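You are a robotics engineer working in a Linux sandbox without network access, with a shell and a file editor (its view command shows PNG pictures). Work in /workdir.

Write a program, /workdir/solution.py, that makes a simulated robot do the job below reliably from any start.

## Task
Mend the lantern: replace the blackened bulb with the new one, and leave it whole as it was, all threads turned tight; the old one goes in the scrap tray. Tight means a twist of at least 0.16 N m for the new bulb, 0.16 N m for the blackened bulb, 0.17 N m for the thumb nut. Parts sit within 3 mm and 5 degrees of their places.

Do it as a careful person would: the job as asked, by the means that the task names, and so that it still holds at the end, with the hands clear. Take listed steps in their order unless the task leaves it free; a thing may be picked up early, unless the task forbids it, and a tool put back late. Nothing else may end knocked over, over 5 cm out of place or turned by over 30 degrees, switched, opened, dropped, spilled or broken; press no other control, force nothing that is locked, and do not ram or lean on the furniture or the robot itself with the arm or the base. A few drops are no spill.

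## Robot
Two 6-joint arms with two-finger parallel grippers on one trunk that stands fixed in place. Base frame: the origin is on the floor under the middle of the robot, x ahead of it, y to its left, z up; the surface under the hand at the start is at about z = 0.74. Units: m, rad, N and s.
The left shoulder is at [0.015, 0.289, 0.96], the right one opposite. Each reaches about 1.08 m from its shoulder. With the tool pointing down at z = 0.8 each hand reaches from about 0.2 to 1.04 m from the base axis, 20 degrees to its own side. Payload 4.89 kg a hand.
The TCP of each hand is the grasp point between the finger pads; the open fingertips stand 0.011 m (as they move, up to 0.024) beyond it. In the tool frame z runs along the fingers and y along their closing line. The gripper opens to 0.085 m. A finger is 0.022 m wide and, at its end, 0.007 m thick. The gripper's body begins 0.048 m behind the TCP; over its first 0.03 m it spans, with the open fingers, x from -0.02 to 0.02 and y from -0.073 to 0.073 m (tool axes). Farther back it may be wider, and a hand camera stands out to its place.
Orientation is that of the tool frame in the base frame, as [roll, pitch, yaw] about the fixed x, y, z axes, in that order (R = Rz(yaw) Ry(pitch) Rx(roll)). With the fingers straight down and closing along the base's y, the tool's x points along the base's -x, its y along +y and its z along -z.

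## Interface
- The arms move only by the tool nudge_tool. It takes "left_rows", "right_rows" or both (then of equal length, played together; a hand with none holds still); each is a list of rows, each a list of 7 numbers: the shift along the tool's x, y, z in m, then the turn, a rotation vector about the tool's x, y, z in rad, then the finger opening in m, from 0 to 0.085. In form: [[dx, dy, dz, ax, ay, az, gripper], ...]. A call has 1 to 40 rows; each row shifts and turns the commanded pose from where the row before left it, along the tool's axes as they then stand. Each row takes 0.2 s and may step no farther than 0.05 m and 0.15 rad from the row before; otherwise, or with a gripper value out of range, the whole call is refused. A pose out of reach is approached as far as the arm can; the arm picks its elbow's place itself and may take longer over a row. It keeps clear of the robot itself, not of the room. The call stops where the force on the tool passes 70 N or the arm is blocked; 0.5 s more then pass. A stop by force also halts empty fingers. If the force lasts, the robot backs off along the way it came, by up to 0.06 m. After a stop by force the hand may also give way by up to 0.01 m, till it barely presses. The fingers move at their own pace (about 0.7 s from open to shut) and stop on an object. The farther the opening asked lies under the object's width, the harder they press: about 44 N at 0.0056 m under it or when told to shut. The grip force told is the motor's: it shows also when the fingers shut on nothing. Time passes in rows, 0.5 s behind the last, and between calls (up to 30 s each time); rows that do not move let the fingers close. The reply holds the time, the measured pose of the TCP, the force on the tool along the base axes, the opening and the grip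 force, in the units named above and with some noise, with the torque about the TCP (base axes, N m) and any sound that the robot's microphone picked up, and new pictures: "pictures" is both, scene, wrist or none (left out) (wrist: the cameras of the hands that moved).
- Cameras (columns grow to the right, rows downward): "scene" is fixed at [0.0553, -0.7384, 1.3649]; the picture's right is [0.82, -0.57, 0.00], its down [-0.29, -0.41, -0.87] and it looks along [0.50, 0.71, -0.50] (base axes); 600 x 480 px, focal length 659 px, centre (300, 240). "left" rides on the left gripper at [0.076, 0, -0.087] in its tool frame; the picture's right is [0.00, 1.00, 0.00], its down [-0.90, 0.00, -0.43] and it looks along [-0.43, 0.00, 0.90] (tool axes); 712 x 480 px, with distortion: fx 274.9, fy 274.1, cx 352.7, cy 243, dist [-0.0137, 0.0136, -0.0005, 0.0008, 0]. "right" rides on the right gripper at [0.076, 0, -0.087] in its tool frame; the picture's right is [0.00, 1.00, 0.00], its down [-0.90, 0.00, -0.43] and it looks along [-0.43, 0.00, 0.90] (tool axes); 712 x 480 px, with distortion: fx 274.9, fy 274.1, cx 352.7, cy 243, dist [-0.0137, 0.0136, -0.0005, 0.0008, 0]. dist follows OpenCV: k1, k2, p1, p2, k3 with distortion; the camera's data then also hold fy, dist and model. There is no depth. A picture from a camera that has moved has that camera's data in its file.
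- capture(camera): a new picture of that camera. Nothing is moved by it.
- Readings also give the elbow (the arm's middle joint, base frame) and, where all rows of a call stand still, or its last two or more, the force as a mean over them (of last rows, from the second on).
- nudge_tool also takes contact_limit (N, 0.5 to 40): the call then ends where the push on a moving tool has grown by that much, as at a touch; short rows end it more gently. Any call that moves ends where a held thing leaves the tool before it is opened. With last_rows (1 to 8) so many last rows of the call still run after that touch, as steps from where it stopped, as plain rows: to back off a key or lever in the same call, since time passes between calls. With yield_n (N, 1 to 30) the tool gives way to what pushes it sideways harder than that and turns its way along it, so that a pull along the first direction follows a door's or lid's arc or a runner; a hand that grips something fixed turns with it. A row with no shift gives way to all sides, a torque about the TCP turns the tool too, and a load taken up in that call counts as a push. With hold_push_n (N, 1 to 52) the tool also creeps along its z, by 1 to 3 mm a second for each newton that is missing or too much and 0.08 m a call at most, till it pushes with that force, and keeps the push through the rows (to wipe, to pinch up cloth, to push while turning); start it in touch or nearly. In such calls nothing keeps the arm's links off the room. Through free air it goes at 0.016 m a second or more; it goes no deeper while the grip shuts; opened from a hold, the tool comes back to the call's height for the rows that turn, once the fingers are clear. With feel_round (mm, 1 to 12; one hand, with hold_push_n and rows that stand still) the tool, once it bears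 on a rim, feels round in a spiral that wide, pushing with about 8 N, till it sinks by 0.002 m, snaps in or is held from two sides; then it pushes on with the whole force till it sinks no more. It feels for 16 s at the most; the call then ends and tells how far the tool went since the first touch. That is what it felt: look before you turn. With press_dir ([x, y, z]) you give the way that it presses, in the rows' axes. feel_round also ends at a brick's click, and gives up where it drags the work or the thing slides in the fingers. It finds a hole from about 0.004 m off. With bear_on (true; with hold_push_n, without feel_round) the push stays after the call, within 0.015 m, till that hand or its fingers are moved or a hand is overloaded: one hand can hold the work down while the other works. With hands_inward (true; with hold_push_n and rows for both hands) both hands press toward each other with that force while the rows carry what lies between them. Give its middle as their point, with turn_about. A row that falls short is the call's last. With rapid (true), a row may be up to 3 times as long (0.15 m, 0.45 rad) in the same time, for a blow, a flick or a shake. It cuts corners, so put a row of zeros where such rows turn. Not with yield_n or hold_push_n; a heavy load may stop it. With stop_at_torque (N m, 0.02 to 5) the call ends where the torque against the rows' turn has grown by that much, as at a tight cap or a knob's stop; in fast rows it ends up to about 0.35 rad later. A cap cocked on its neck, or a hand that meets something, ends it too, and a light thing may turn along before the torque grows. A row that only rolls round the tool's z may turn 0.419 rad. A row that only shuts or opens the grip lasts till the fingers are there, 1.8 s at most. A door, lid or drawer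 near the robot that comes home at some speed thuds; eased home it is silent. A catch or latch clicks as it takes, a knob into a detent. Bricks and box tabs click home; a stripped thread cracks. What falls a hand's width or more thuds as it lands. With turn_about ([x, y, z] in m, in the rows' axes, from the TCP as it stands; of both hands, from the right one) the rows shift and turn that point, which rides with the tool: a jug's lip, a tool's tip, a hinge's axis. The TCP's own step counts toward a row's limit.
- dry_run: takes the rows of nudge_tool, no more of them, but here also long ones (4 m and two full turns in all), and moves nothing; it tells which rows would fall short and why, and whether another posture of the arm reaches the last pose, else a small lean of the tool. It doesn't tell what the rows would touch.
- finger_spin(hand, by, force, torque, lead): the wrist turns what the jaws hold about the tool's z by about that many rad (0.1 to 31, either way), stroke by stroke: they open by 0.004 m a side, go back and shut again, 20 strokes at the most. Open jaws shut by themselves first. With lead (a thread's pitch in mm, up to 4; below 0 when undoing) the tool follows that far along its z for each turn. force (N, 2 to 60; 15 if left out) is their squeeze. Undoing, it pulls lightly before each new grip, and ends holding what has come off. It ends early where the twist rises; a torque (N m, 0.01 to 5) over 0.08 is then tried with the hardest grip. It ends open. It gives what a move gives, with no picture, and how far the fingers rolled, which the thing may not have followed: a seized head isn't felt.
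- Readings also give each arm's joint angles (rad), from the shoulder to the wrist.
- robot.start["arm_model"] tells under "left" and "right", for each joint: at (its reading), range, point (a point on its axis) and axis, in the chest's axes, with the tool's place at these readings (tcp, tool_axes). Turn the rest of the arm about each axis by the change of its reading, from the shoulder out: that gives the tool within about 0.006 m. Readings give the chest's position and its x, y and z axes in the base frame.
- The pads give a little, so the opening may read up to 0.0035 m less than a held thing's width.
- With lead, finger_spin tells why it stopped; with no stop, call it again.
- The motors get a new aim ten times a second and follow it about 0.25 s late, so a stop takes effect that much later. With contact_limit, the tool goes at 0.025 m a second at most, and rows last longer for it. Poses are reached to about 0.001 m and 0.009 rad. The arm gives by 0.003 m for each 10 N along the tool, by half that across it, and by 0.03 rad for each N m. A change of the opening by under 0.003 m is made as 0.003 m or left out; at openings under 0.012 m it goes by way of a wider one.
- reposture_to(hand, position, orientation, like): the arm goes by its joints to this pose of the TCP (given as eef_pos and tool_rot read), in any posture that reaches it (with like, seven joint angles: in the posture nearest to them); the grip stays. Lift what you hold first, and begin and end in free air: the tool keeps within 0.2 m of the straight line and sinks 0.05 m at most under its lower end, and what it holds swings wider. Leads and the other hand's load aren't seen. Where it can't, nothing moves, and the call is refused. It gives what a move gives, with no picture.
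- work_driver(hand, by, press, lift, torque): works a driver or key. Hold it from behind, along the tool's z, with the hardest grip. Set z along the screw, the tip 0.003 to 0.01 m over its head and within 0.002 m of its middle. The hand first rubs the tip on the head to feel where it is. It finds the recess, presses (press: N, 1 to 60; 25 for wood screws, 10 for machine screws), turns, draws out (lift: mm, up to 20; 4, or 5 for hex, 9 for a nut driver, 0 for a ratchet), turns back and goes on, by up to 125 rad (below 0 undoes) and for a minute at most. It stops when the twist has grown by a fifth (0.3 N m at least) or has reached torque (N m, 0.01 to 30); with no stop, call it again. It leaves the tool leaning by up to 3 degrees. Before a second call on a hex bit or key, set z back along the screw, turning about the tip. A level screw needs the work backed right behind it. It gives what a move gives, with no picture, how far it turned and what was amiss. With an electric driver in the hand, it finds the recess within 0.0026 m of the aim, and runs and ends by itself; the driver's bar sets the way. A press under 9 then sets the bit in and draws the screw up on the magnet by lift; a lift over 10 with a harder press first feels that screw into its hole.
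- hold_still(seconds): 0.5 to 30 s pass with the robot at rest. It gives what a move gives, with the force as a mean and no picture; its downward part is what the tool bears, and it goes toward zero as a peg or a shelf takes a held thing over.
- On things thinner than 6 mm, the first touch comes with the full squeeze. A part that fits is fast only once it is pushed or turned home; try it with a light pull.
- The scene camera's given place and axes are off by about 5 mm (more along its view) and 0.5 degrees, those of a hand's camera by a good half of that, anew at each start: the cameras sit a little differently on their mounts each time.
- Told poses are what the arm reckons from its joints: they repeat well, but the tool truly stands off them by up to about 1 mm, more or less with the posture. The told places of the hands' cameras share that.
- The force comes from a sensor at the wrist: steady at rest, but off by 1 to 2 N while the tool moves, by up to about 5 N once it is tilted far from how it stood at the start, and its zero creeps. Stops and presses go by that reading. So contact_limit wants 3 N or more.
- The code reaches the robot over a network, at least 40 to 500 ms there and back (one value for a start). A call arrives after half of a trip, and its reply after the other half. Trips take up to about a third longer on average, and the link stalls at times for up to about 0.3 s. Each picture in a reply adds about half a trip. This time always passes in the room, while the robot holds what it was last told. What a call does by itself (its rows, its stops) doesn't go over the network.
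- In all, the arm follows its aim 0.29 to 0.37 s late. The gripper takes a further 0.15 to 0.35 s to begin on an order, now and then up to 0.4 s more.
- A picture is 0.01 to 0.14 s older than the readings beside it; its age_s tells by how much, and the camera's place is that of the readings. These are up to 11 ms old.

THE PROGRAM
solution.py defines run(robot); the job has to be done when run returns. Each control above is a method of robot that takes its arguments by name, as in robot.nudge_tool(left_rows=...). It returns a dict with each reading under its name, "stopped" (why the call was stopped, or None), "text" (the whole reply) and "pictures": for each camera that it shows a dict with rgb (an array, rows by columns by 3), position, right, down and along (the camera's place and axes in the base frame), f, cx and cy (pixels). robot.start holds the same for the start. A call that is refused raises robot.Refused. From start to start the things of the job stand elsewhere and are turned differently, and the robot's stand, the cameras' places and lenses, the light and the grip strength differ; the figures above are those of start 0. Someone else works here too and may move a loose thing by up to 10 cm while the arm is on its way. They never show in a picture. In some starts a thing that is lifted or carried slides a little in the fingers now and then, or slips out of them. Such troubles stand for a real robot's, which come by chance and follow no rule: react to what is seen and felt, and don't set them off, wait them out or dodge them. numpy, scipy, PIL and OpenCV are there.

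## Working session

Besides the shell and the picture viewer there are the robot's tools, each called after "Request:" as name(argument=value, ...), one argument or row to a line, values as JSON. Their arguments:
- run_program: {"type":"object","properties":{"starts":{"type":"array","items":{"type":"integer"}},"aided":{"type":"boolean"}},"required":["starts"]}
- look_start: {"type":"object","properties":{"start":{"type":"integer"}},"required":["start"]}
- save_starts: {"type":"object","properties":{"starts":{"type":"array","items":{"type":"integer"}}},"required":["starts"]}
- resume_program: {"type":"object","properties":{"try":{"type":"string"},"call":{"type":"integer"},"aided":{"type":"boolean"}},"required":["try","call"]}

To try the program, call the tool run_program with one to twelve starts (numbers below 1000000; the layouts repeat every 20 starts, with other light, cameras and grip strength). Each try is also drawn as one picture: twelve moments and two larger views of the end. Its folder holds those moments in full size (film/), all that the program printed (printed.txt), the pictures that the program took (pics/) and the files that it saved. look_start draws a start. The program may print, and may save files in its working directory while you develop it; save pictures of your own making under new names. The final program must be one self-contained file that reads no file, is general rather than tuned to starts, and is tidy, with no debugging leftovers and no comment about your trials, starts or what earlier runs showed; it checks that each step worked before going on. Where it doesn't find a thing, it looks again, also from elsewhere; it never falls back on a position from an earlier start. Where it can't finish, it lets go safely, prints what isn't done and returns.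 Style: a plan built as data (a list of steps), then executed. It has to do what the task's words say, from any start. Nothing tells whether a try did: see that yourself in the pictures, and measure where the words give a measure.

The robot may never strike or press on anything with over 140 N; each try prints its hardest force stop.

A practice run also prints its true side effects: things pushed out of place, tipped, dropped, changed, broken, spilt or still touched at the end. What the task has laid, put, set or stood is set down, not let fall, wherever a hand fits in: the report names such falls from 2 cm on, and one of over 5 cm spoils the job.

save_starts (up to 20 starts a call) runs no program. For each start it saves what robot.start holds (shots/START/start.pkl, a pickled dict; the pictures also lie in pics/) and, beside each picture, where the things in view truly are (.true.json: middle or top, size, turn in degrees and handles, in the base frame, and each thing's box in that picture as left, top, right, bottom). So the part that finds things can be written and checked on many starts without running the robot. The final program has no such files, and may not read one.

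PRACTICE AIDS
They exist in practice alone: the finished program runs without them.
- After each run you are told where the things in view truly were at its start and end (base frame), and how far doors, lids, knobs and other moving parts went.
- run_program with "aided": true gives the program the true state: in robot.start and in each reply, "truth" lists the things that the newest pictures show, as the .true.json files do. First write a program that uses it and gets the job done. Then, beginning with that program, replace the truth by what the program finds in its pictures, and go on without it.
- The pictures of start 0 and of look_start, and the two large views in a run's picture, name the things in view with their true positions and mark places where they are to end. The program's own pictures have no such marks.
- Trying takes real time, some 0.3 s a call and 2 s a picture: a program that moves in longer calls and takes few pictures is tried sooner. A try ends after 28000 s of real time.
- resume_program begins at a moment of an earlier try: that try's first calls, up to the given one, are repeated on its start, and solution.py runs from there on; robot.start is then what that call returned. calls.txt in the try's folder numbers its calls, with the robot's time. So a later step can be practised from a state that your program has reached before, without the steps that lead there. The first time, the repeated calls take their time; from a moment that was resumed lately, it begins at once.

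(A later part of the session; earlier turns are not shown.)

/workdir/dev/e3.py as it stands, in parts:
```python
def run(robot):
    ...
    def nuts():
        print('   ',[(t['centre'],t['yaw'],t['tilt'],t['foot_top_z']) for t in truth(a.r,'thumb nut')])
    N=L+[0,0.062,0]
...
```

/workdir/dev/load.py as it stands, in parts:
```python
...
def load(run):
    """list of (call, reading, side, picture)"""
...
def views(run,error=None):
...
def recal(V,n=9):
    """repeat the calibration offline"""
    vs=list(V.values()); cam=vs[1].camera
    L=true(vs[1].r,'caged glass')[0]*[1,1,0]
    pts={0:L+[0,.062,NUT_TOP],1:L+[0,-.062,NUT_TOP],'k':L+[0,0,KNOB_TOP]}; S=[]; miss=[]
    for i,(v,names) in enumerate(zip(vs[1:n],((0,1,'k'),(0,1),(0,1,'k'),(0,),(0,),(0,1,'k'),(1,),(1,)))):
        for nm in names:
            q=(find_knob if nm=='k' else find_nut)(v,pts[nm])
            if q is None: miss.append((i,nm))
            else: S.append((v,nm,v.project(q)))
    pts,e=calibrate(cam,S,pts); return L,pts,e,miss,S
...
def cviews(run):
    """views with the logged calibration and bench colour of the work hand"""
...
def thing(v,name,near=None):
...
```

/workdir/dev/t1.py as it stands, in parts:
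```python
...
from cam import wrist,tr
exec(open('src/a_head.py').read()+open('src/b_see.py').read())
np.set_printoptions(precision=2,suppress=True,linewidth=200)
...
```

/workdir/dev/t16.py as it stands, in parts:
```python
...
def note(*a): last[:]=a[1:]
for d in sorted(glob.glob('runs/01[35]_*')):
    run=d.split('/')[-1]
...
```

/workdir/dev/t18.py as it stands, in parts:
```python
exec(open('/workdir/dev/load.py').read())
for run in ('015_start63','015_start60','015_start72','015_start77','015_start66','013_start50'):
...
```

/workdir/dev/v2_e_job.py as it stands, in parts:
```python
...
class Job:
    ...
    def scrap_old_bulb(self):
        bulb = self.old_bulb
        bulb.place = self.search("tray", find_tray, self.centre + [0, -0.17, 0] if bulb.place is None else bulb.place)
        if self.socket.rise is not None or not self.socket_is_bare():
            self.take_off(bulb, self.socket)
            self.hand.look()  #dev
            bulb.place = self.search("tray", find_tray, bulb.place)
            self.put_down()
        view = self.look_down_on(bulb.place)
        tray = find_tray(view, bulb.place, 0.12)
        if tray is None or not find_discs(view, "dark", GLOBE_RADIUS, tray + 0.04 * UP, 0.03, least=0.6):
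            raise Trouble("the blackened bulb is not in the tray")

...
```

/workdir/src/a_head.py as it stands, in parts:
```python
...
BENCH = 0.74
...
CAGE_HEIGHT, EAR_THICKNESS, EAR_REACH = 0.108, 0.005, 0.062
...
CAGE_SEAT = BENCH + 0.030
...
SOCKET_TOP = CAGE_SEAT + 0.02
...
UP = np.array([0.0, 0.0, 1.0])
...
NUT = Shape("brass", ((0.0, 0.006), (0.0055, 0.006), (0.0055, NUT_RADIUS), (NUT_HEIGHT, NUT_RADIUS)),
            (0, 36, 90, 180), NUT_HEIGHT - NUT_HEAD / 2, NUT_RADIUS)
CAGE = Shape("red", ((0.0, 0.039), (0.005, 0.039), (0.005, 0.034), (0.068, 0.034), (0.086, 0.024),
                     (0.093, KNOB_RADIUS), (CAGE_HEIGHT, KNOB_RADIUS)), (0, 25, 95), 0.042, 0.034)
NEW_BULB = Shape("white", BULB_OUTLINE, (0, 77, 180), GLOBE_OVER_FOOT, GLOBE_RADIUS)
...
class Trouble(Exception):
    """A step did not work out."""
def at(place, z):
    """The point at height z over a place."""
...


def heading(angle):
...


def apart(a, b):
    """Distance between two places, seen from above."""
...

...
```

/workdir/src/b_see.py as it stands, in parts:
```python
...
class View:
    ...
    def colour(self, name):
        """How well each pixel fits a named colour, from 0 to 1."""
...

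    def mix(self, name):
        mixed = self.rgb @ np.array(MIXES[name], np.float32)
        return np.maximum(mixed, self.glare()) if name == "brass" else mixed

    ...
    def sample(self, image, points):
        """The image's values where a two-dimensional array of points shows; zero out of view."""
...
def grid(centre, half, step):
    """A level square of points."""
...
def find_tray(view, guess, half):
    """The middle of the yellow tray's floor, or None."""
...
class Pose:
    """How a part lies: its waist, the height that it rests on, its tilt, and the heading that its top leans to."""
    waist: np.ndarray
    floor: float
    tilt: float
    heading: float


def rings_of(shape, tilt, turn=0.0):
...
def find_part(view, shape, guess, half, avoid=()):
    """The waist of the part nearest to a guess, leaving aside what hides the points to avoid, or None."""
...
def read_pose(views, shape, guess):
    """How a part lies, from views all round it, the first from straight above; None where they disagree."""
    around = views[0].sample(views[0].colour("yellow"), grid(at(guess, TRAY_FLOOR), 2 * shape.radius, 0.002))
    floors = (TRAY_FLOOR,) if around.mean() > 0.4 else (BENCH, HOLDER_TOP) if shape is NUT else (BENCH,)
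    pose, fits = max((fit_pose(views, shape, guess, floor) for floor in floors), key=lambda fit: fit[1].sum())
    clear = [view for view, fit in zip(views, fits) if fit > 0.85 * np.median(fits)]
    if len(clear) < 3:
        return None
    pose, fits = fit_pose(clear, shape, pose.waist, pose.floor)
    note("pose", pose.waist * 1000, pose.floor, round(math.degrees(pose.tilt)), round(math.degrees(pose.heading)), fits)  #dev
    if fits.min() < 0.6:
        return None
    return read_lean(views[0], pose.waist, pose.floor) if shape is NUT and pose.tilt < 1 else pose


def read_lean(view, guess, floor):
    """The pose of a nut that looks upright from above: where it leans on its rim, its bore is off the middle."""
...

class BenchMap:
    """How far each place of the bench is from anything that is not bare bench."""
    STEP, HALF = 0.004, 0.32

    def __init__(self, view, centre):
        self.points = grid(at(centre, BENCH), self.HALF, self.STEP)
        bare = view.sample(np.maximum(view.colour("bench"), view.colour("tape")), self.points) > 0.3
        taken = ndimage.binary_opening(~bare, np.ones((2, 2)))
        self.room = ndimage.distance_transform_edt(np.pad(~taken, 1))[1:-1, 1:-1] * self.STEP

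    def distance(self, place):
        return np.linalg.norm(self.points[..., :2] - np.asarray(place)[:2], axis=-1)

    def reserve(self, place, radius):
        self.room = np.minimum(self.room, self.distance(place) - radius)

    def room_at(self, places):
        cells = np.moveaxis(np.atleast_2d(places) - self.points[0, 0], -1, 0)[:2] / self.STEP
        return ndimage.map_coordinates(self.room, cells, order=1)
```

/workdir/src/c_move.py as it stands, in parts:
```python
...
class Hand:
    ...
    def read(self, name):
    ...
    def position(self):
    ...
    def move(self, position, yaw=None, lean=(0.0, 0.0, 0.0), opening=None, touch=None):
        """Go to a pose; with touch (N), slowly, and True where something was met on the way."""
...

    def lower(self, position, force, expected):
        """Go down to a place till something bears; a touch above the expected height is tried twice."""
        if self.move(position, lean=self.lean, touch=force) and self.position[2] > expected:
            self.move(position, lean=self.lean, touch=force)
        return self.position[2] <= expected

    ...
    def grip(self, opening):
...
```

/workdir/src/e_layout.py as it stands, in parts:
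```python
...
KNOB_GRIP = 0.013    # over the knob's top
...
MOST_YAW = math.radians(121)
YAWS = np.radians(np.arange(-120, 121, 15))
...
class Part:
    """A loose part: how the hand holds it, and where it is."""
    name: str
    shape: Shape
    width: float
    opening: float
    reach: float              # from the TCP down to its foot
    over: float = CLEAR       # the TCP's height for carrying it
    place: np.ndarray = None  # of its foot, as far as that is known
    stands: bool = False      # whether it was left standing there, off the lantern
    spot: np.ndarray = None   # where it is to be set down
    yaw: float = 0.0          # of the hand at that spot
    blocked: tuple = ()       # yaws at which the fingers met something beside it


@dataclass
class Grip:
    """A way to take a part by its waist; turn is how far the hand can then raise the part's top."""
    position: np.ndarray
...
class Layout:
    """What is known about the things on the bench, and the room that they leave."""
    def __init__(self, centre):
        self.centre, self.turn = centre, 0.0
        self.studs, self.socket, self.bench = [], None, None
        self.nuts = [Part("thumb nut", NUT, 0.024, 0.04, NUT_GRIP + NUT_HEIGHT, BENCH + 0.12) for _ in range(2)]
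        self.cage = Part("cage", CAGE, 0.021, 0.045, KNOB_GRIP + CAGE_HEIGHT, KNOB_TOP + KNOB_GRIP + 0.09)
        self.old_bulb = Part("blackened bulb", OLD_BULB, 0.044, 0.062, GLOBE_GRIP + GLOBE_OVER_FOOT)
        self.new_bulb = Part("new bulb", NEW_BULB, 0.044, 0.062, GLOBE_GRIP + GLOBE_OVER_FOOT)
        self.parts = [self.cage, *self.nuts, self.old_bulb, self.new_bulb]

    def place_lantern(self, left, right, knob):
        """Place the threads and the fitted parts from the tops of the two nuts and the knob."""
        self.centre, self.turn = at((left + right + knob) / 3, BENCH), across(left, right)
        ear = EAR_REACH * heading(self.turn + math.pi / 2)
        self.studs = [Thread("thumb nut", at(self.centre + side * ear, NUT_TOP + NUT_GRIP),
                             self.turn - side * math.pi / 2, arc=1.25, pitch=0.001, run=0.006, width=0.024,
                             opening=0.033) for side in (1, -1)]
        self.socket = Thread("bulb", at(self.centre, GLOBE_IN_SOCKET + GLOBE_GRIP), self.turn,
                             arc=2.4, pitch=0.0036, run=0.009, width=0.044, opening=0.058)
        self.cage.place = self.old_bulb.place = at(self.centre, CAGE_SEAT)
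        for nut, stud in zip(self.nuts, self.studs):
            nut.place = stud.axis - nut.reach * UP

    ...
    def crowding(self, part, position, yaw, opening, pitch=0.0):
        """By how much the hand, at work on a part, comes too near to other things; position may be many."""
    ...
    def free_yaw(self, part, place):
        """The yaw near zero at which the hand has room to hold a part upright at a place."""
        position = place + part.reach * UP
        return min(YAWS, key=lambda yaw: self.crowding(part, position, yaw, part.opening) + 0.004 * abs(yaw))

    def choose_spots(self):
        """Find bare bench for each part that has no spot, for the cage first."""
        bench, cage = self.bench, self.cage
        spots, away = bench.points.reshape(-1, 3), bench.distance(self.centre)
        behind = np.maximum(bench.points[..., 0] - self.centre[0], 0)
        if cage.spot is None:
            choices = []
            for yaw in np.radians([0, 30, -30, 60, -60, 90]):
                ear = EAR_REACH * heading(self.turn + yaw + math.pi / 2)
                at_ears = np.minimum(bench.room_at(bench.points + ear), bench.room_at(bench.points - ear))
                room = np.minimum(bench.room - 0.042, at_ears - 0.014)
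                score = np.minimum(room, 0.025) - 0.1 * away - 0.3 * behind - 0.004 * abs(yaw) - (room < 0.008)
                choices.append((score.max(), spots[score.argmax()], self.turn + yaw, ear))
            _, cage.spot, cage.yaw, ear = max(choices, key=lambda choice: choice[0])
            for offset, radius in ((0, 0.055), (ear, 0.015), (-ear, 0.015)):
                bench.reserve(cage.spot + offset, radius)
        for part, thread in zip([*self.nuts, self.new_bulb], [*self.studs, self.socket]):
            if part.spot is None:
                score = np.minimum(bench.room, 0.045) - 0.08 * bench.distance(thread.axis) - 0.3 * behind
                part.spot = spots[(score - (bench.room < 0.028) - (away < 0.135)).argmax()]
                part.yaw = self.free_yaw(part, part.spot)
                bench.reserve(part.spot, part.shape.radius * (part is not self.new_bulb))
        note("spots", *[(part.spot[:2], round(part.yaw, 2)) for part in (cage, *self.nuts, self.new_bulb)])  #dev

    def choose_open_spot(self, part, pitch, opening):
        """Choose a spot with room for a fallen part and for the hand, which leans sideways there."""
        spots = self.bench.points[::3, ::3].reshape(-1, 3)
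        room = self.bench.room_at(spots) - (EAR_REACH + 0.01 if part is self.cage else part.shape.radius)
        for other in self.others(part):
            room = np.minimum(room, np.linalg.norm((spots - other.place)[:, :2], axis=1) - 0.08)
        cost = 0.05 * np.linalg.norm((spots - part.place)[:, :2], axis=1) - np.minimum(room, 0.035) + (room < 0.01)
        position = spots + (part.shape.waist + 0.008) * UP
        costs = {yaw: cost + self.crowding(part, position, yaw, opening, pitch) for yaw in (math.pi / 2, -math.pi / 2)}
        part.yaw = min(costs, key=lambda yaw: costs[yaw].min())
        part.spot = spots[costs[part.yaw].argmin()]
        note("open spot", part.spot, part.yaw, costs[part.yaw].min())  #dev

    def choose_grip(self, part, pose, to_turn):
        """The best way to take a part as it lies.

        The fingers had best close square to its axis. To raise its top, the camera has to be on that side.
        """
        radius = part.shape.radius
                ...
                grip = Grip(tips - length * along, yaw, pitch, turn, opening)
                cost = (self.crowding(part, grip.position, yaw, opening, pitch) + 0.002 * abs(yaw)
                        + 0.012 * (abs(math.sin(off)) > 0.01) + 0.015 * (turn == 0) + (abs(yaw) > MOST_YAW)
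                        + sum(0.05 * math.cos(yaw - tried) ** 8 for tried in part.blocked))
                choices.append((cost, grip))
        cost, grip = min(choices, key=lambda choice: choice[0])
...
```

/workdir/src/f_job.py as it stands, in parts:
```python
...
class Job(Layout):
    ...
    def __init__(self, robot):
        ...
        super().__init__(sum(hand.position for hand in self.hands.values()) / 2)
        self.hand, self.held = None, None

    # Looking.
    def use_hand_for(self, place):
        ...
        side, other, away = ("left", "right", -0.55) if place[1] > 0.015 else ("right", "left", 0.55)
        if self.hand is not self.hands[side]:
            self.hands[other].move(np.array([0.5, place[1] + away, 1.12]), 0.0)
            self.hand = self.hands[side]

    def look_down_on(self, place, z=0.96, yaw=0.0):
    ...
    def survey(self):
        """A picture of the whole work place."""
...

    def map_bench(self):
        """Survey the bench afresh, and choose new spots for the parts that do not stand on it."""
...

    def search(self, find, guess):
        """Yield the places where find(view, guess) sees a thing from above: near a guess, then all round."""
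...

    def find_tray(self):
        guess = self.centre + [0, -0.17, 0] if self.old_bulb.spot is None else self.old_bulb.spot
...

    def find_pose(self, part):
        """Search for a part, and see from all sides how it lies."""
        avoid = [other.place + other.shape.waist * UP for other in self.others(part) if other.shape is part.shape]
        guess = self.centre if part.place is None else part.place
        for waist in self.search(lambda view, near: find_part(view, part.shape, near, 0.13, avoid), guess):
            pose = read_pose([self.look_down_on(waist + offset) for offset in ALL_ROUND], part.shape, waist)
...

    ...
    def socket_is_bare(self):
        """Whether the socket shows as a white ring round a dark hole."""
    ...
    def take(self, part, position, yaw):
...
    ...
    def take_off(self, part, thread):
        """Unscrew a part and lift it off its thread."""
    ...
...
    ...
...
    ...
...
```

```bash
        points = grid(at(self.centre, SOCKET_TOP), 0.02, 0.001)
        light, out = view.sample(view.mix("light"), points), np.linalg.norm(points - points[20, 20], axis=-1)
        core, ring = np.median(light[out < 0.008]), np.median(light[(out > 0.014) & (out < 0.0175)])
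        note("socket", core, ring)  #dev
        return ring > 2.2 * core

    def find_knob_near(self, guess):
        """The top of the cage's knob, from two pictures, or None."""
        views = [self.look_down_on(guess + [0, aside, 0]) for aside in (-0.03, 0.03)]
        points = [find_knob(view, guess, 0.03) for view in views]
        if points[0] is None or points[1] is None:
            return None
        knob = triangulate(views, points)
        note("knob", (knob - guess) * 1000)  #dev
        return knob if -0.015 < knob[2] - guess[2] < 0.04 else None

    def cage_is_seated(self):
        knob = self.find_knob_near(at(self.centre, KNOB_TOP))
        return knob is not None and apart(knob, self.centre) < 0.003 and knob[2] < KNOB_TOP + 0.006

    def held_nut(self):
        """Where the held nut's top is, in the tool's axes."""
        hand = self.hand
        top = find_bore(hand.look(), hand.position - NUT_GRIP * UP)
        if top is None:
            raise Trouble("the nut does not sit right in the fingers")
        note("held nut", (top - hand.position) @ hand.axes * 1000)  #dev
        return (top - hand.position) @ hand.axes

    def held_cage(self):
        """The middle of the held cage's foot from the TCP, and its turn against the hand's.

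        Where the cage has slid along the fingers, the apparent spacing of its ears tells by how much.
        """
        hand = self.hand
        view = hand.look()
        holes = find_ear_holes(view, hand.position, hand.position[2] - self.cage.reach + EAR_THICKNESS / 2, 0.03)
        if holes is None:
            raise Trouble("the cage does not hang right in the fingers")
        scale = 2 * EAR_REACH / apart(*holes)
        middle = view.eye + (sum(holes) / 2 - view.eye) * (scale if abs(scale - 1) > 0.008 else 1)
        offset, turn = middle - EAR_THICKNESS / 2 * UP - hand.position, wrap(across(*holes) - hand.yaw, math.pi)
        note("held cage", offset @ hand.axes * 1000, math.degrees(turn), apart(*holes))  #dev
        return offset, turn

    def held_bulb(self):
        """The middle of the held globe from the TCP."""
        hand = self.hand
        offset = trace_held_globe(hand.look(), hand.position - GLOBE_GRIP * UP) - hand.position
        note("held bulb", offset @ hand.axes * 1000)  #dev
        return offset

    # Handling.

    def reach(self, part, position, yaw, opening, pitch=0.0):
        """Bring the open hand down to a pose at a part, stopping at a touch."""
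        hand, lean = self.hand, pitched(yaw, pitch)
        part.stands = False
        if apart(hand.position, position) < 0.01 and abs(hand.yaw - yaw) < 0.05:
            hand.move(at(position, hand.position[2]), yaw, lean, opening)
        else:
            hand.travel(at(position, max(CLEAR, position[2] + 0.03)), yaw, CLEAR, opening, lean)
        if not hand.lower(position, 6, position[2] + 0.002):
            part.blocked += (yaw,)
            raise Trouble(f"the hand met something at the {part.name}")

    def take(self, part, position, yaw):
        """Take a standing part by its top."""
        self.reach(part, position, yaw, part.opening)
        self.hand.settle(position, yaw)
        self.hand.grip(SHUT)
        if abs(self.hand.width - part.width) > 0.004:
            raise Trouble(f"the jaws did not close on the {part.name}")
        self.held = part

    def take_as_it_lies(self, part, grip):
        self.reach(part, grip.position, grip.yaw, grip.opening, grip.pitch)
        self.hand.grip(SHUT)
        if not self.hand.holds:
            raise Trouble(f"the jaws did not close on the {part.name}")
        self.held, part.blocked = part, ()
        self.lift()

    def take_off(self, part, thread):
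        """Unscrew a part and lift it off its thread."""
        thread.rise = thread.run if thread.rise is None else thread.rise
        self.reach(part, thread.axis, thread.start(-1), thread.opening)
        unscrew(self.hand, thread)
        self.held = part
        self.lift()

    def lift(self):
        """Raise the held part gently till it is free."""
        if self.hand.move(self.hand.position + 0.025 * UP, lean=self.hand.lean, touch=12):
            raise Trouble(f"the {self.held.name} sticks")

    def carry(self, position, yaw, pitch=0.0):
        """Carry the held part to a pose, no higher than it has to go."""
        hand, part = self.hand, self.held
        past_lantern = min(apart(point, self.centre) for point in np.linspace(hand.position, position, 20)) < 0.058
        hand.travel(position, yaw, max(part.over, CLEAR * past_lantern), lean=pitched(yaw, pitch))
        if not hand.holds:
            raise Dropped(f"the {part.name} is not in the hand")

    def put_down(self, pitch=0.0):
        """Lower the held part onto its spot till it bears, and let go."""
        hand, part = self.hand, self.held
        self.carry(part.spot + (part.reach + 0.035) * UP, part.yaw, pitch)
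        hand.lower(part.spot + 0.005 * UP, 4, expected=0.0)
        if hand.position[2] > part.spot[2] + part.reach + 0.012:
            part.spot = self.find_tray() if part is self.old_bulb else None
            self.choose_spots()
            raise Trouble(f"something is in the way of the {part.name}")
        part.place, part.stands = part.spot, True
        self.let_go()

    def let_go(self):
        """Open the fingers and draw them up."""
        hand = self.hand
        hand.grip(min(WIDE_OPEN, hand.width + 0.018))
        self.held = None
        hand.move(hand.position + 0.05 * UP, lean=hand.lean)

    def stand_up(self, part, pose):
        """Carry a part that has fallen to an open spot, and raise its top as far as the hand can."""
        if part is self.cage and pose.tilt < 1:
            knob = self.find_knob_near(pose.waist + rings_of(CAGE, pose.tilt, pose.heading)[-1].mean(0))
            if knob is None:
                raise Trouble("the cage's knob does not show")
            self.take(part, knob + KNOB_GRIP * UP, 0.0)
            self.lift()
            self.choose_open_spot(part, 0.0, part.opening)
            self.put_down()
        else:
            grip = self.choose_grip(part, pose, to_turn=True)
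            self.take_as_it_lies(part, grip)
            self.choose_open_spot(part, grip.pitch + grip.turn, grip.opening)
            self.put_down(grip.pitch + grip.turn)
        part.stands = False

    def locate(self, part):
        """See that a part stands upright on the bench; where it does not, find it and stand it up."""
        for _ in range(8):
            if part.stands and self.still_stands(part):
                return
            pose = self.find_pose(part)
            part.stands = not pose.tilt and (part is self.new_bulb or self.bench.room_at(part.place)[0] > 0.025)
            if not part.stands:
                self.stand_up(part, pose)
        raise Trouble(f"the {part.name} will not stand")

    def screw_in(self, part, thread):
        """Tighten a part; one that jams is taken off again for a new try."""
        if self.hand.position[2] > thread.axis[2] + 2 * thread.run:
            self.reach(part, thread.axis + thread.rise * UP, thread.start(1), thread.opening)
        self.held, part.place = None, thread.axis - part.reach * UP
        try:
            screw_home(self.hand, thread)
        except Jammed:
            self.take_off(part, thread)
            raise

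    # Getting clear after a trouble.

    def set_aside(self):
        """Put down what is still in the hand and free to go; note where anything else was let go."""
        hand, part = self.hand, self.held
        hand.rest()
        if part is not None:
            part.place = at(hand.position, BENCH)
            if hand.holds:
                self.lift()
                self.put_down()
                part.stands = False

    def back_off(self):
        """Lower whatever is still held till it bears, open the fingers, and draw the hand clear."""
        hand = self.hand
        if self.held is not None and hand.holds:
            hand.lower(at(hand.position, BENCH), 4, expected=0.0)
        self.held = None
        hand.grip(min(WIDE_OPEN, max(hand.opening, hand.width + 0.009)))
        hand.move(hand.position + 0.03 * UP, lean=hand.lean, touch=15)
        hand.move(at(hand.position, max(CLEAR, hand.position[2])), lean=hand.lean)

    # The steps.

    def find_lantern(self):
        """Look for the lantern from high up, and choose the arm for it."""
        between = self.centre
        self.use_hand_for(between)
        for ahead, aside in ((0.5, 0.0), (0.5, 0.15), (0.5, -0.15), (0.62, 0.0), (0.38, 0.0)):
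            self.hand.move(np.array([ahead, between[1] + aside, 1.08]), 0.0)
            self.hand.camera.bench_colour = None
            nuts = find_lantern(self.hand.look(), self.hand.position + [0.1, 0, 0], 0.3)
            if nuts:
                self.centre = at((nuts[0] + nuts[1]) / 2, BENCH)
                self.use_hand_for(self.centre)
                return
        raise Trouble("the lantern is nowhere to be seen")

    def measure_lantern(self):
        """Look at the nuts and the knob from all sides; that places them and sets the camera right."""
        hand, sightings = self.hand, []
        hand.camera.bench_colour = None
        self.survey()
        view = self.look_down_on(self.centre)
        nuts = find_lantern(view, self.centre, 0.1)
        if not nuts:
            self.find_lantern()
            raise Trouble("the lantern is not where it seemed to be")
        points = {0: nuts[0], 1: nuts[1], "knob": at((nuts[0] + nuts[1]) / 2, KNOB_TOP)}
        turn = across(*nuts)

        def sight(view, *names):
            for name in names:
                point = (find_knob if name == "knob" else find_nut)(view, points[name])
                if point is not None:
                    sightings.append((view, name, view.project(point)))

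        sight(view, 0, 1, "knob")
        hand.move(at(points["knob"], CLEAR), 0.0)
        sight(hand.look(), 0, 1)
        for index, yaw in ((0, turn - math.pi / 2), (1, turn + math.pi / 2)):
            sight(self.look_down_on(points["knob"] - 0.02 * heading(yaw), 0.95, yaw), 0, 1, "knob")
            for z, swing in ((0.85, -0.55), (0.82, 0.55)):
                hand.travel(at(points[index], z), yaw + swing, CLEAR if z > 0.83 else z, opening=0.045)
                sight(hand.look(), index)
        points, misfit = calibrate(hand.camera, sightings, points)
        note("calibrated", len(sightings), misfit, points, hand.camera.error)  #dev
        if len(sightings) < 10 or misfit > 1.0:
            raise Trouble("the pictures of the lantern do not agree")
        self.place_lantern(*points.values())

    def take_nut_off(self, index):
        """Unscrew a nut and stand it on the bench."""
        nut, stud = self.nuts[index], self.studs[index]
        if stud.rise is not None or self.nut_is_on(stud):
            self.map_bench()
            self.take_off(nut, stud)
            self.put_down()
        self.locate(nut)

    def take_cage_off(self):
        """Lift the cage off the lantern, if it is on it, and stand it on the bench."""
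        seated = at(self.centre, KNOB_TOP)
        knob = None if self.cage.stands else self.find_knob_near(seated)
        if knob is not None:
            self.map_bench()
            self.take(self.cage, (knob if np.linalg.norm(knob - seated) > 0.004 else seated) + KNOB_GRIP * UP, self.turn)
            self.lift()
            self.put_down()
        self.locate(self.cage)

    def scrap_old_bulb(self):
        """Unscrew the blackened bulb, or pick it up where it fell, and set it down in the tray."""
        bulb, offset = self.old_bulb, 0.0
        bulb.spot = self.find_tray()
        if self.socket.rise is not None or not self.socket_is_bare():
            self.take_off(bulb, self.socket)
        else:
            pose = self.find_pose(bulb)
            grip = self.choose_grip(bulb, pose, to_turn=False)
            self.take_as_it_lies(bulb, grip)
            offset = 0.015 * math.sin(pose.tilt) * heading(pose.heading - grip.yaw + bulb.yaw)
        bulb.spot = self.find_tray() + offset
        self.put_down()
        view = self.look_down_on(bulb.place - [0.02, 0, 0])
        tray = find_tray(view, bulb.place, 0.12)
        if tray is None or not find_discs(view, "dark", GLOBE_RADIUS, tray + 0.04 * UP, 0.03, least=0.6):
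            raise Trouble("the blackened bulb is not in the tray")

    def put_bulb_in(self):
        """Fetch the new bulb and screw it tight into the socket."""
        hand, bulb, socket = self.hand, self.new_bulb, self.socket
        if socket.rise is None and not self.socket_is_bare():
            socket.rise = socket.run
        if socket.rise is None:
            self.map_bench()
            self.locate(bulb)
            expected, yaw = bulb.place + GLOBE_OVER_FOOT * UP, self.free_yaw(bulb, bulb.place)
            self.reach(bulb, expected + 0.06 * UP, yaw, bulb.opening)
            globe = fit_globe(hand.look(), "white", expected + 0.002 * UP)
            note("globe", None if globe is None else (globe - expected) * 1000)  #dev
            if globe is None or np.linalg.norm(globe - expected) > 0.012:
                raise Trouble("the new bulb is not where it was")
            self.take(bulb, globe + GLOBE_GRIP * UP, yaw)
            self.lift()
            self.carry(socket.axis + 0.035 * UP, socket.start(1))
            start_thread(hand, socket, at(self.centre, GLOBE_IN_SOCKET) - self.held_bulb())
        self.screw_in(bulb, socket)
        if self.socket_is_bare():
            raise Trouble("the new bulb does not show in the socket")

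    def put_cage_on(self):
        """Lower the cage over the bulb and the two studs."""
        hand, cage = self.hand, self.cage
        seat = at(self.centre, CAGE_SEAT)
        if cage.stands or not self.cage_is_seated():
            self.take_cage_off()
            cage.spot = cage.place
            self.take(cage, cage.place + cage.reach * UP, cage.yaw)
            self.carry(at(self.centre, cage.over), self.turn)
            for height in (0.07, 0.03, 0.024):
                offset, turn = self.held_cage()
                hand.settle(seat - offset + height * UP, self.turn - turn)
            if not hand.insert(seat - offset - 0.004 * UP, seat[2] - offset[2] + 0.003):
                raise Trouble("the cage does not go down over the studs")
            self.let_go()
            if not self.cage_is_seated():
                raise Trouble("the cage does not sit right")
        cage.place = seat

    def put_nut_on(self, index):
        """Fetch a nut and screw it tight onto its stud."""
        hand, nut, stud = self.hand, self.nuts[index], self.studs[index]
        if stud.rise is None and not nut.stands and self.nut_is_on(stud):
            stud.rise = stud.run
        if stud.rise is None:
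            self.locate(nut)
            nut.spot, nut.yaw = nut.place, self.free_yaw(nut, nut.place)
            self.reach(nut, nut.place + (NUT_HEIGHT + 0.04) * UP, nut.yaw, nut.opening)
            top = find_bore(hand.look(), nut.place + NUT_HEIGHT * UP)
            if top is None:
                raise Trouble("the nut is not where it was")
            self.take(nut, top + NUT_GRIP * UP, nut.yaw)
            taken = self.held_nut()
            self.carry(stud.axis + 0.028 * UP, stud.start(1))
            offset = self.held_nut()
            if np.linalg.norm(offset - taken) > 0.001:
                raise Trouble("the nut slid in the fingers")
            start_thread(hand, stud, at(stud.axis, NUT_TOP) - hand.axes @ offset)
        self.screw_in(nut, stud)
        hand.move(stud.axis + 0.03 * UP, stud.yaw)
        top = find_nut(hand.look(), at(stud.axis, NUT_TOP))
        note("nut on", None if top is None else (top - stud.axis) * 1000)  #dev
        if top is not None and apart(top, stud.axis) > 0.0015:
            self.take_off(nut, stud)
            raise Trouble("the nut stands over its seat")


@dataclass
class Step:
    what: str
    action: object
    arguments: tuple = ()
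    tries: int = 8


PLAN = [
    Step("find the lantern", Job.find_lantern, tries=2),
    Step("measure the lantern", Job.measure_lantern, tries=4),
    Step("take the left nut off", Job.take_nut_off, (0,)),
    Step("take the right nut off", Job.take_nut_off, (1,)),
    Step("take the cage off", Job.take_cage_off),
    Step("put the blackened bulb in the tray", Job.scrap_old_bulb),
    Step("screw the new bulb in", Job.put_bulb_in),
    Step("put the cage on", Job.put_cage_on),
    Step("screw the left nut on", Job.put_nut_on, (0,)),
    Step("screw the right nut on", Job.put_nut_on, (1,)),
    Step("draw the hand clear", Job.survey),
]


def succeeds(robot, what, action, *arguments):
    """Run an action; print what went wrong, if anything did."""
    try:
        action(*arguments)
    except (Trouble, robot.Refused) as trouble:
        print(f"Trying to {what}: {trouble}")
        note("TROUBLE", what, ":", trouble)  #dev
        return False
    return True


def attempt(robot, job, step):
    """Do a step, getting clear and starting it again after each trouble; True once it has worked."""
    for _ in range(step.tries):
        note("STEP", step.what)  #dev
        if succeeds(robot, step.what, step.action, job, *step.arguments):
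            return True
        for _ in range(3):
            if succeeds(robot, "set aside what is held", job.set_aside):
                break
        succeeds(robot, "back off", job.back_off)
    return False


def run(robot):
    job = Job(robot)
    for number, step in enumerate(PLAN):
        if not attempt(robot, job, step):
            print("Not done: " + "; ".join(left.what for left in PLAN[number:]))
            return
    print("The lantern is mended.")
E
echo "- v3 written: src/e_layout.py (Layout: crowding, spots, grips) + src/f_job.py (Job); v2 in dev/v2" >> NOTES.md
dev/build.sh dev; python dev/lint.py | head -20
```

```text
1525 solution.py
unused []
unused methods []
unknown attrs ['HALF', 'STEP']
long lines [493, 1329, 1481, 1502, 1505, 1506, 1514, 1515, 1517]
```

```bash
cd /workdir; cat > dev/ed.py <<'E'
def edit(p, pairs):
    s=open(p).read()
    for a,b in pairs:
        if isinstance(a,tuple):
            assert s.count(a[0])==1,(p,a[0],s.count(a[0]))
            i=s.index(a[0]); j=s.index(a[1],i); s=s[:i]+b+s[j:]
        else:
            assert s.count(a)==1,(p,a,s.count(a))
            s=s.replace(a,b)
    open(p,'w').write(s)
E
python - <<'E'
exec(open('dev/ed.py').read())
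edit('src/e_layout.py',[
(('    def choose_spots(self):','    def choose_open_spot'),'''    def choose_spot(self, part):
        """Choose bare bench near the lantern to stand a part on, and the hand's yaw there."""
        bench = self.bench
        spots, away = bench.points.reshape(-1, 3), bench.distance(self.centre)
        behind = np.maximum(bench.points[..., 0] - self.centre[0], 0)
        if part is self.cage:
            choices = []
            for yaw in np.radians([0, 30, -30, 60, -60, 90]):
                ear = EAR_REACH * heading(self.turn + yaw + math.pi / 2)
                at_ears = np.minimum(bench.room_at(bench.points + ear), bench.room_at(bench.points - ear))
                room = np.minimum(bench.room - 0.042, at_ears - 0.014)
                score = np.minimum(room, 0.025) - 0.1 * away - 0.3 * behind - 0.004 * abs(yaw) - (room < 0.008)
                choices.append((score.max(), spots[score.argmax()], self.turn + yaw, ear))
            _, part.spot, part.yaw, ear = max(choices, key=lambda choice: choice[0])
            for offset, radius in ((0, 0.055), (ear, 0.015), (-ear, 0.015)):
                bench.reserve(part.spot + offset, radius)
        else:
            way = bench.distance(self.centre if part.place is None else part.place)
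            score = np.minimum(bench.room, 0.045) - 0.08 * way - 0.3 * behind - (bench.room < 0.028) - (away < 0.135)
            part.spot = spots[score.argmax()]
            part.yaw = self.free_yaw(part, part.spot)
        note("spot", part.name, part.spot[:2], round(part.yaw, 2))  #dev

'''),
('''        self.studs, self.socket, self.bench = [], None, None
''','''        self.studs, self.socket, self.bench, self.tray = [], None, None, None
'''),
('''        self.cage.place = self.old_bulb.place = at(self.centre, CAGE_SEAT)
''','''        self.cage.place = self.old_bulb.place = at(self.centre, CAGE_SEAT)
'''),
])
edit('src/c_move.py',[
('''    def lower(self, position, force, expected):
        """Go down to a place till something bears; a touch above the expected height is tried twice."""
''','''    def lower(self, position, force, expected=0.0):
        """Go down till something bears; True under the expected height, over which a touch is tried twice."""
'''),
])
edit('src/b_see.py',[
('''class BenchMap:
''','''def lies_free(view, shape, place):
    """Whether there is bare bench all round a standing part that is seen from above."""
    inner = 1.4 * shape.radius
    points = grid(at(place, BENCH), inner + 0.014, 0.001)
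    out = np.linalg.norm((points - place)[..., :2], axis=-1)
    share = np.mean(view.sample(view.bare_bench(), points)[(out > inner) & (out < inner + 0.014)] > 0.3)
    note("free", share)  #dev
    return share > 0.82


class BenchMap:
'''),
('''        bare = view.sample(np.maximum(view.colour("bench"), view.colour("tape")), self.points) > 0.3
''','''        bare = view.sample(view.bare_bench(), self.points) > 0.3
'''),
('''    def mix(self, name):''','''    def bare_bench(self):
        return np.maximum(self.colour("bench"), self.colour("tape"))

    def mix(self, name):'''),
('''    tilt: float
    heading: float
''','''    tilt: float
    heading: float
    free: bool = False  # whether it has bare bench all round it
'''),
('''    return read_lean(views[0], pose.waist, pose.floor) if shape is NUT and pose.tilt < 1 else pose
''','''    if shape is NUT and pose.tilt < 1:
        pose = read_lean(views[0], pose.waist, pose.floor)
    pose.free = lies_free(views[0], shape, pose.waist)
    return pose
'''),
])
edit('src/f_job.py',[
('''        self.hand, self.held = None, None
''','''        self.hand, self.held = self.hands["left"], None
'''),
('''        if self.hand is not self.hands[side]:
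            self.hands[other].move(np.array([0.5, place[1] + away, 1.12]), 0.0)
            self.hand = self.hands[side]
''','''        self.hands[other].move(np.array([0.5, place[1] + away, 1.12]), 0.0)
        self.hand = self.hands[side]
'''),
(('    def map_bench(self):','    def search('),'''    def plan_spot(self, part):
        """Survey the bench afresh and choose a spot for a part; the cage, while it needs one, comes first."""
        view = self.survey()
        self.bench = BenchMap(view, self.centre)
        if self.new_bulb.place is None:
            globe = find_part(view, NEW_BULB, self.centre, 0.3, [at(self.centre, SOCKET_TOP)])
            self.new_bulb.place = None if globe is None else at(globe, BENCH)
            note("new bulb", globe)  #dev
        if part is not self.cage and self.socket.rise is not None and not self.cage.stands:
            self.choose_spot(self.cage)
        self.choose_spot(part)

'''),
(('    def find_tray(self):','    def find_pose('),'''    def locate_tray(self):
        guess = self.centre + [0, -0.17, 0] if self.tray is None else self.tray
        self.tray = next(self.search(lambda view, near: find_tray(view, near, 0.13), guess), None)
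        if self.tray is None:
            raise Trouble("the tray is nowhere to be seen")
        return self.tray

'''),
('''        guess = self.centre if part.place is None else part.place
''','''        avoid.append(at(self.centre, SOCKET_TOP))
        guess = self.centre if part.place is None else part.place
'''),
('self.hand.position + 0.025 * UP, lean=self.hand.lean, touch=12','self.hand.position + 0.03 * UP, lean=self.hand.lean, touch=12'),
(('    def put_down(self','        part.place, part.stands = part.spot'),'''    def put_down(self, pitch=0.0):
        """Lower the held part onto its spot till it bears, and let go."""
        hand, part = self.hand, self.held
        if part.spot is None and part is self.old_bulb:
            part.spot = self.locate_tray()
        elif part.spot is None:
            self.choose_spot(part)
        self.carry(part.spot + (part.reach + 0.035) * UP, part.yaw, pitch)
        hand.lower(part.spot + 0.005 * UP, 4)
        if hand.position[2] > part.spot[2] + part.reach + 0.012:
            self.bench.reserve(part.spot, 0.03)
            part.spot = None
            raise Trouble(f"something is in the way of the {part.name}")
'''),
('(part is self.new_bulb or self.bench.room_at(part.place)[0] > 0.025)','(pose.free or part is self.new_bulb)'),
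('hand.lower(at(hand.position, BENCH), 4, expected=0.0)','hand.lower(at(hand.position, BENCH), 4)'),
('''            self.map_bench()
            self.take_off(nut, stud)''','''            self.plan_spot(nut)
            self.take_off(nut, stud)'''),
('''            self.map_bench()
            self.take(self.cage, (knob if np.linalg.norm(knob - seated) > 0.004 else seated) + KNOB_GRIP * UP, self.turn)
''','''            self.plan_spot(self.cage)
            knob = knob if np.linalg.norm(knob - seated) > 0.004 else seated
            self.take(self.cage, knob + KNOB_GRIP * UP, self.turn)
'''),
('''        bulb, offset = self.old_bulb, 0.0
        bulb.spot = self.find_tray()
        if self.socket.rise is not None or not self.socket_is_bare():
            self.take_off(bulb, self.socket)
''','''        bulb = self.old_bulb
        self.locate_tray()
        if self.socket.rise is not None or not self.socket_is_bare():
            self.take_off(bulb, self.socket)
'''),
('''            offset = 0.015 * math.sin(pose.tilt) * heading(pose.heading - grip.yaw + bulb.yaw)
        bulb.spot = self.find_tray() + offset
        self.put_down()
''','''            bulb.spot = self.locate_tray() + 0.015 * math.sin(pose.tilt) * heading(pose.heading - grip.yaw)
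        self.put_down()
'''),
('''            self.map_bench()
            self.locate(bulb)
''','''            self.locate(bulb)
            self.plan_spot(bulb)
'''),
('''        bulb = self.old_bulb
        self.locate_tray()
''','''        bulb, bulb.spot = self.old_bulb, None
        self.locate_tray()
'''),
])
edit('src/f_job.py',[('''        bulb, bulb.spot = self.old_bulb, None
''','''        bulb = self.old_bulb
        bulb.spot = None
'''),
('''            self.locate(bulb)
            self.plan_spot(bulb)
''','''            self.plan_spot(bulb)
            self.locate(bulb)
'''),
('''        if part is not self.cage and self.socket.rise is not None and not self.cage.stands:
''','''        if part.shape is NUT:
'''),
('''choose a spot for a part; the cage, while it needs one, comes first."""''','''choose a spot for a part; a nut has to leave one for the cage."""'''),
])
E
cat > dev/t19.py <<'E'
exec(open('/workdir/dev/load.py').read())
last=[]
def note(*a): last.append(a)
# spots, new-bulb finder, lean false alarms and lies_free on recorded views
for d in sorted(glob.glob('runs/01[35]_*')):
    run=d.split('/')[-1]; V=cviews(run); ks=list(V)
    sv=[k for k in ks if V[k].tool_position[2]>1.05 and V[k].camera is V[ks[-1]].camera][-6:]
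    v=V[[k for k in ks if k>25 and V[k].tool_position[2]>1.05][0]]
    L=at(thing(v,'caged glass')['centre'],BENCH); J=Layout(L); J.place_lantern(L+[0,.062,0],L-[0,.062,0],L)
    t0=time.time(); J.bench=BenchMap(v,L); g=find_part(v,NEW_BULB,L,0.3,[at(L,SOCKET_TOP)]); t1=time.time()
    J.new_bulb.place=None if g is None else at(g,BENCH)
    J.choose_spot(J.cage); J.choose_spot(J.nuts[0]); J.choose_spot(J.nuts[1]); t2=time.time()
    sp=[((p.spot-L)[:2]*1000).round().astype(int).tolist()+[round(math.degrees(p.yaw))] for p in (J.cage,*J.nuts)]
    J.nuts[0].place=L+[-.1,.1,0]; J.choose_open_spot(J.nuts[0],math.radians(60),0.042); t3=time.time()
    offs=[];fr=[]
    for k,w in V.items():
        if w.tool_position[2]<0.95 or w.tool_position[2]>0.99 or k<30: continue
        for t in w.r['truth']:
            if 'centre' in t and t['name'] in('thumb nut','caged glass') and t['tilt']<2 and t['foot_top_z'][0]<0.743 and apart(t['centre'],w.eye)<0.045:
                last.clear()
                if t['name']=='thumb nut':
                    read_lean(w,np.array(t['centre']),BENCH); offs.append(round(float(np.linalg.norm(last[0][1])),1))
                lies_free(w,NUT if t['name']=='thumb nut' else CAGE,np.array(t['centre'])); fr.append(t['name'][0]+'%.2f'%last[-1][1])
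    print(run[4:], None if g is None else ((g-thing(v,'new bulb')['centre'])[:2]*1000).round().astype(int).tolist(), str(sp).replace(' ',''), 'open',((J.nuts[0].spot-L)[:2]*1000).round(), round(J.nuts[0].yaw), offs, *fr, '%.1f %.1f %.1f'%(t1-t0,t2-t1,t3-t2))
E
python dev/t19.py
```

```text
start44 [-1, -1] [[-100,68,0],[0,136,-15],[-112,-76,0]] open [-44. 160.] 2 [0.4, 0.8, 0.4, 0.8] t1.00 t1.00 c0.79 c0.77 t1.00 t1.00 0.1 0.0 0.2
start45 [0, 0] [[-40,148,0],[-140,152,-30],[-112,-76,0]] open [-140.  196.] 2 [0.4, 0.4, 0.4, 0.4] t1.00 t1.00 c0.82 c0.81 t1.00 t1.00 0.1 0.0 0.1
start48 [-1, 0] [[-104,64,0],[0,136,-15],[-144,-152,0]] open [-20. 124.] 2 [0.4, 0.8, 0.4, 0.8] t1.00 t1.00 c0.81 c0.81 t1.00 t1.00 0.0 0.0 0.1
start49 [-2, 0] [[-72,108,0],[0,180,0],[-112,-76,0]] open [-152.  172.] 2 [0.4, 0.4, 0.6, 0.8] t1.00 t1.00 c0.81 c0.80 t1.00 t0.99 0.1 0.0 0.1
start50 [1, 1] [[-96,-96,0],[0,136,-15],[-176,-36,0]] open [ -8. 124.] 2 [0.4, 0.8, 0.4, 0.8] t1.00 t1.00 c0.81 c0.81 t1.00 t1.00 0.0 0.0 0.1
start51 [1, 3] [[-24,168,0],[-124,172,-30],[-112,-76,0]] open [-128.  208.] 2 [0.4, 0.8, 0.4, 0.8] t1.00 t1.00 c0.82 c0.81 t1.00 t1.00 0.0 0.0 0.1
start60 [-1, 4] [[-68,112,0],[0,188,0],[-112,-76,0]] open [-140.  184.] 2 [0.4, 0.4, 0.4, 0.4] t1.00 t1.00 c0.78 c0.78 t1.00 t1.00 0.1 0.0 0.1
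start62 [1, 3] [[-128,-56,0],[0,136,-15],[-128,-180,0]] open [ 28. 136.] 2 [0.8, 0.8, 0.8, 0.8] t1.00 t1.00 c0.80 c0.79 c0.83 c0.82 t1.00 t1.00 0.0 0.0 0.1
start63 [2, 6] [[-44,136,0],[-128,-48,0],[-112,-76,0]] open [-116.  208.] 2 [0.4, 0.4, 0.4, 0.4, 0.0] t1.00 t1.00 c0.79 c0.79 t1.00 t1.00 t1.00 0.1 0.0 0.1
start66 [-1, -1] [[-64,116,0],[0,196,0],[-112,-76,0]] open [-140.  184.] 2 [0.4, 0.8, 0.4, 0.8] t1.00 t1.00 c0.82 c0.82 t1.00 t1.00 0.0 0.0 0.1
start67 [2, -1] [[-52,128,0],[-140,72,-15],[-80,-128,0]] open [-140.  184.] 2 [0.4, 0.8, 0.6, 0.8] t1.00 t1.00 c0.80 c0.86 t1.00 t1.00 0.0 0.0 0.1
start72 [1, 5] [[-64,116,0],[0,196,0],[-112,-84,0]] open [ 40. 136.] 2 [0.8, 0.8, 0.8, 0.8] t1.00 t1.00 c0.79 c0.80 t1.00 t1.00 0.0 0.0 0.1
start73 [0, -1] [[-72,108,0],[0,180,0],[-112,-76,0]] open [-152.  172.] 2 [0.4, 0.8, 0.4, 0.8] t1.00 t1.00 c0.77 c0.78 t1.00 t1.00 0.0 0.0 0.1
start74 [0, 1] [[-48,136,0],[-148,148,-30],[-112,-76,0]] open [-140.  196.] 2 [0.4, 0.8, 0.4, 0.4] t1.00 t1.00 c0.78 c0.79 t1.00 t1.00 0.0 0.0 0.1
start75 [1, -5] [[-104,64,0],[0,136,-15],[-144,-196,0]] open [-20. 124.] 2 [0.4, 0.4, 0.4, 0.4, 0.4] t1.00 t1.00 c0.80 c0.80 t1.00 t1.00 t1.00 0.0 0.0 0.1
start76 [5, 7] [[-40,140,0],[-140,144,-30],[-112,-76,0]] open [-128.  196.] 2 [0.0, 0.4, 0.4, 0.4] t1.00 t1.00 c0.78 c0.78 t1.00 t1.00 0.1 0.0 0.1
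start77 [1, 3] [[-140,-72,0],[0,136,-15],[-44,128,0]] open [  4. 124.] 2 [0.4, 0.8, 0.4, 0.8] t1.00 t1.00 c0.82 c0.81 t1.00 t1.00 0.1 0.0 0.1
start78 [6, 4] [[-40,144,0],[-132,100,-15],[-136,-100,0]] open [-152.  160.] 2 [0.4, 0.4] t1.00 c0.78 c0.79 t1.00 0.1 0.0 0.1
```

```bash
cd /workdir; python - <<'E'
exec(open('dev/ed.py').read())
edit('src/b_see.py',[('    return share > 0.82\n','    return share > (0.7 if shape is CAGE else 0.9)\n')])
edit('src/e_layout.py',[
('''        return min(YAWS, key=lambda yaw: self.crowding(part, position, yaw, part.opening) + 0.004 * abs(yaw))
''','''        return min(YAWS, key=lambda yaw: self.crowding(part, position, yaw, part.opening) + part.dislike(yaw))
'''),
('''    blocked: tuple = ()       # yaws at which the fingers met something beside it
''','''    blocked: tuple = ()       # yaws at which the fingers met something beside it

    def dislike(self, yaw):
        """What speaks against taking the part at a yaw, in the measure of crowding."""
        return 0.003 * abs(yaw) + (abs(yaw) > MOST_YAW) + sum(0.05 * math.cos(yaw - met) ** 8 for met in self.blocked)
'''),
(('                cost = (self.crowding(part, grip.position','                choices.append((cost, grip))'),'''                cost = (self.crowding(part, grip.position, yaw, opening, pitch) + part.dislike(yaw)
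                        + 0.012 * (abs(math.sin(off)) > 0.01) + 0.015 * (turn == 0))
'''),
])
edit('src/f_job.py',[('''        self.held = part

    def take_as_it_lies''','''        self.held, part.blocked = part, ()

    def take_as_it_lies''')])
E
grep -h calibrated runs/014_start21/log.txt runs/014_start23/log.txt; sed -n '/^326 /p' runs/014_start21/log.txt | cut -c1-300; sed -n '/^309 /p' runs/014_start23/log.txt | cut -c1-300; cat dev/x2.py | head -50; python - <<'E'
exec(open('/workdir/dev/load.py').read())
for run,n in (('014_start21',326),('014_start23',309)):
    V=cviews(run); v=V[n]; print(v.camera.bench_colour, v.tool_position); seen={}
    for k in [k for k in V if k<=n][-6:]:
        for t in V[k].r['truth']:
            if 'centre' in t and t['name'] in ('thumb nut','caged glass','new bulb','blackened bulb'): seen[(t['name'],round(t['centre'][1],1))]=(t['centre'],t['tilt'],t['yaw'])
    print(seen)
E
```

```text
# calibrated 14 0.1316 {0: array([0.713 , 0.2026, 0.789 ]), 1: array([0.7131, 0.0779, 0.789 ]), 'knob': array([0.7129, 0.1401, 0.878 ])} [-0.0038 -0.0022  0.0038 -0.0033  0.0015  0.004 ]
# calibrated 15 0.1744 {0: array([0.6133, 0.0021, 0.789 ]), 1: array([ 0.6133, -0.1222,  0.789 ]), 'knob': array([ 0.6133, -0.06  ,  0.878 ])} [ 0.0034 -0.0009 -0.0005 -0.0017  0.0048  0.0015]
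326 t684 nud  612.8,139.2,1080.1 y-0.00 F-0.3,0.8,-0.6 M-0.09,-0.03,0.02 w0.0851 g0.1 
309 t615 nud  512.6,-60.3,1079.5 y0.00 F-0.4,0.1,0.0 M-0.06,-0.09,0.0 w0.0853 g0.2 

def _near(job,name,p):
    return min([t for t in job.hand.reading['truth'] if t['name']==name and 'centre' in t],key=lambda t:apart(t['centre'],p))
def _drop(job,part,name,z,d):
    hand=job.hand; d=np.array(d)
    hand.travel(at(part.place-d,z),0.0,part.over)
    rows=hand.rows_to(at(part.place+d,z),0.0,step=0.03)
    for r in rows: r[6]=part.width+0.012
    try: hand.play(rows)
    except Trouble: pass
    job.held=None; hand.opening=part.width+0.012; hand.rest()
    job.look_down_on(part.place,0.98,opening=0.06); job.survey()
    t=_near(job,name,part.place); note('DROP',name,z,(np.array(t['centre'])-part.place)*1000,t['yaw'],t['tilt'])
    c=np.array(t['centre'])
    if c[2]>0.7:
        job.look_down_on(c); hand.move(at(c,0.86),0.0); hand.look()
        if name=='thumb nut': hand.move(at(c,0.81),0.0); hand.look(); hand.move(at(c,0.86),0.0)
    return t
def _exp(robot):
    job=Job(robot); job.find_lantern(); job.measure_lantern(); job.choose_places(); hand=job.hand
    for nut,stud in zip(job.nuts,job.studs):
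        job.take_off(nut,stud); home=nut.place.copy()
        for z in (0.80,0.84,0.84,CLEAR,CLEAR,CLEAR):
            nut.place=home
            t=_drop(job,nut,'thumb nut',z,[0.015,0,0] if z>0.82 else [0,0,0])
            if t['tilt']>10 or abs(t['centre'][2]-0.747)>0.002: break
            try: job.take(nut,np.array(t['centre'])+(0.007+NUT_GRIP)*UP,job.free_yaw(np.array(t['centre'])))
            except Trouble: break
        else: job.put_down()
        nut.place=at(t['centre'],BENCH); nut.resting=True
    job.choose_places(); cage=job.cage
    job.take(cage,at(job.centre,KNOB_TOP+KNOB_GRIP),job.turn)
    t=_drop(job,cage,'caged glass',cage.over,[0.015,0,0]); cage.place=at(t['centre'],BENCH); cage.resting=True
    for bulb,name in ((job.old_bulb,'blackened bulb'),(job.new_bulb,'new bulb')):
        b=BenchMap(job.survey(),job.centre); sc=np.minimum(b.room,0.07)-0.1*b.distance(job.centre)-np.maximum(b.points[...,0]-job.centre[0],0)
        bulb.place=b.points.reshape(-1,3)[sc.argmax()]
        if bulb is job.old_bulb: job.take_off(bulb,job.socket)
        else:
            c=np.array(_near(job,name,job.centre)['centre']); job.take(bulb,c+(0.0145+GLOBE_GRIP)*UP,0.0)
        _drop(job,bulb,name,CLEAR if bulb is job.old_bulb else 0.865,[0.015,0,0])
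    job.survey()
_run=_exp
[188.33 168.22 144.4 ] [0.61 0.14 1.08]
{('caged glass', 0.1): ([0.604, 0.097, 0.794], 0, -91.0), ('new bulb', 0.3): ([0.608, 0.276, 0.781], 0, -81.0), ('thumb nut', 0.3): ([0.697, 0.272, 0.752], 90, 93.0), ('thumb nut', -0.1): ([0.542, -0.082, 0.747], 180, 102.0), ('blackened bulb', 0.4): ([0.707, 0.361, 0.777], 0, 77.0), ('new bulb', 0.1): ([0.518, 0.147, 0.76], 77, -39.0)}
[127.36 116.22  98.45] [ 0.51 -0.06  1.08]
{('caged glass', 0.1): ([0.467, 0.109, 0.774], 95, -74.0), ('new bulb', 0.0): ([0.467, 0.025, 0.783], 28, -80.0), ('thumb nut', -0.1): ([0.431, -0.082, 0.747], 0, 39.0), ('thumb nut', -0.2): ([0.47, -0.173, 0.749], 36, -92.0), ('blackened bulb', 0.1): ([0.611, 0.137, 0.777], 0, 80.0), ('new bulb', -0.1): ([0.467, -0.083, 0.777], 178, -175.0)}
```

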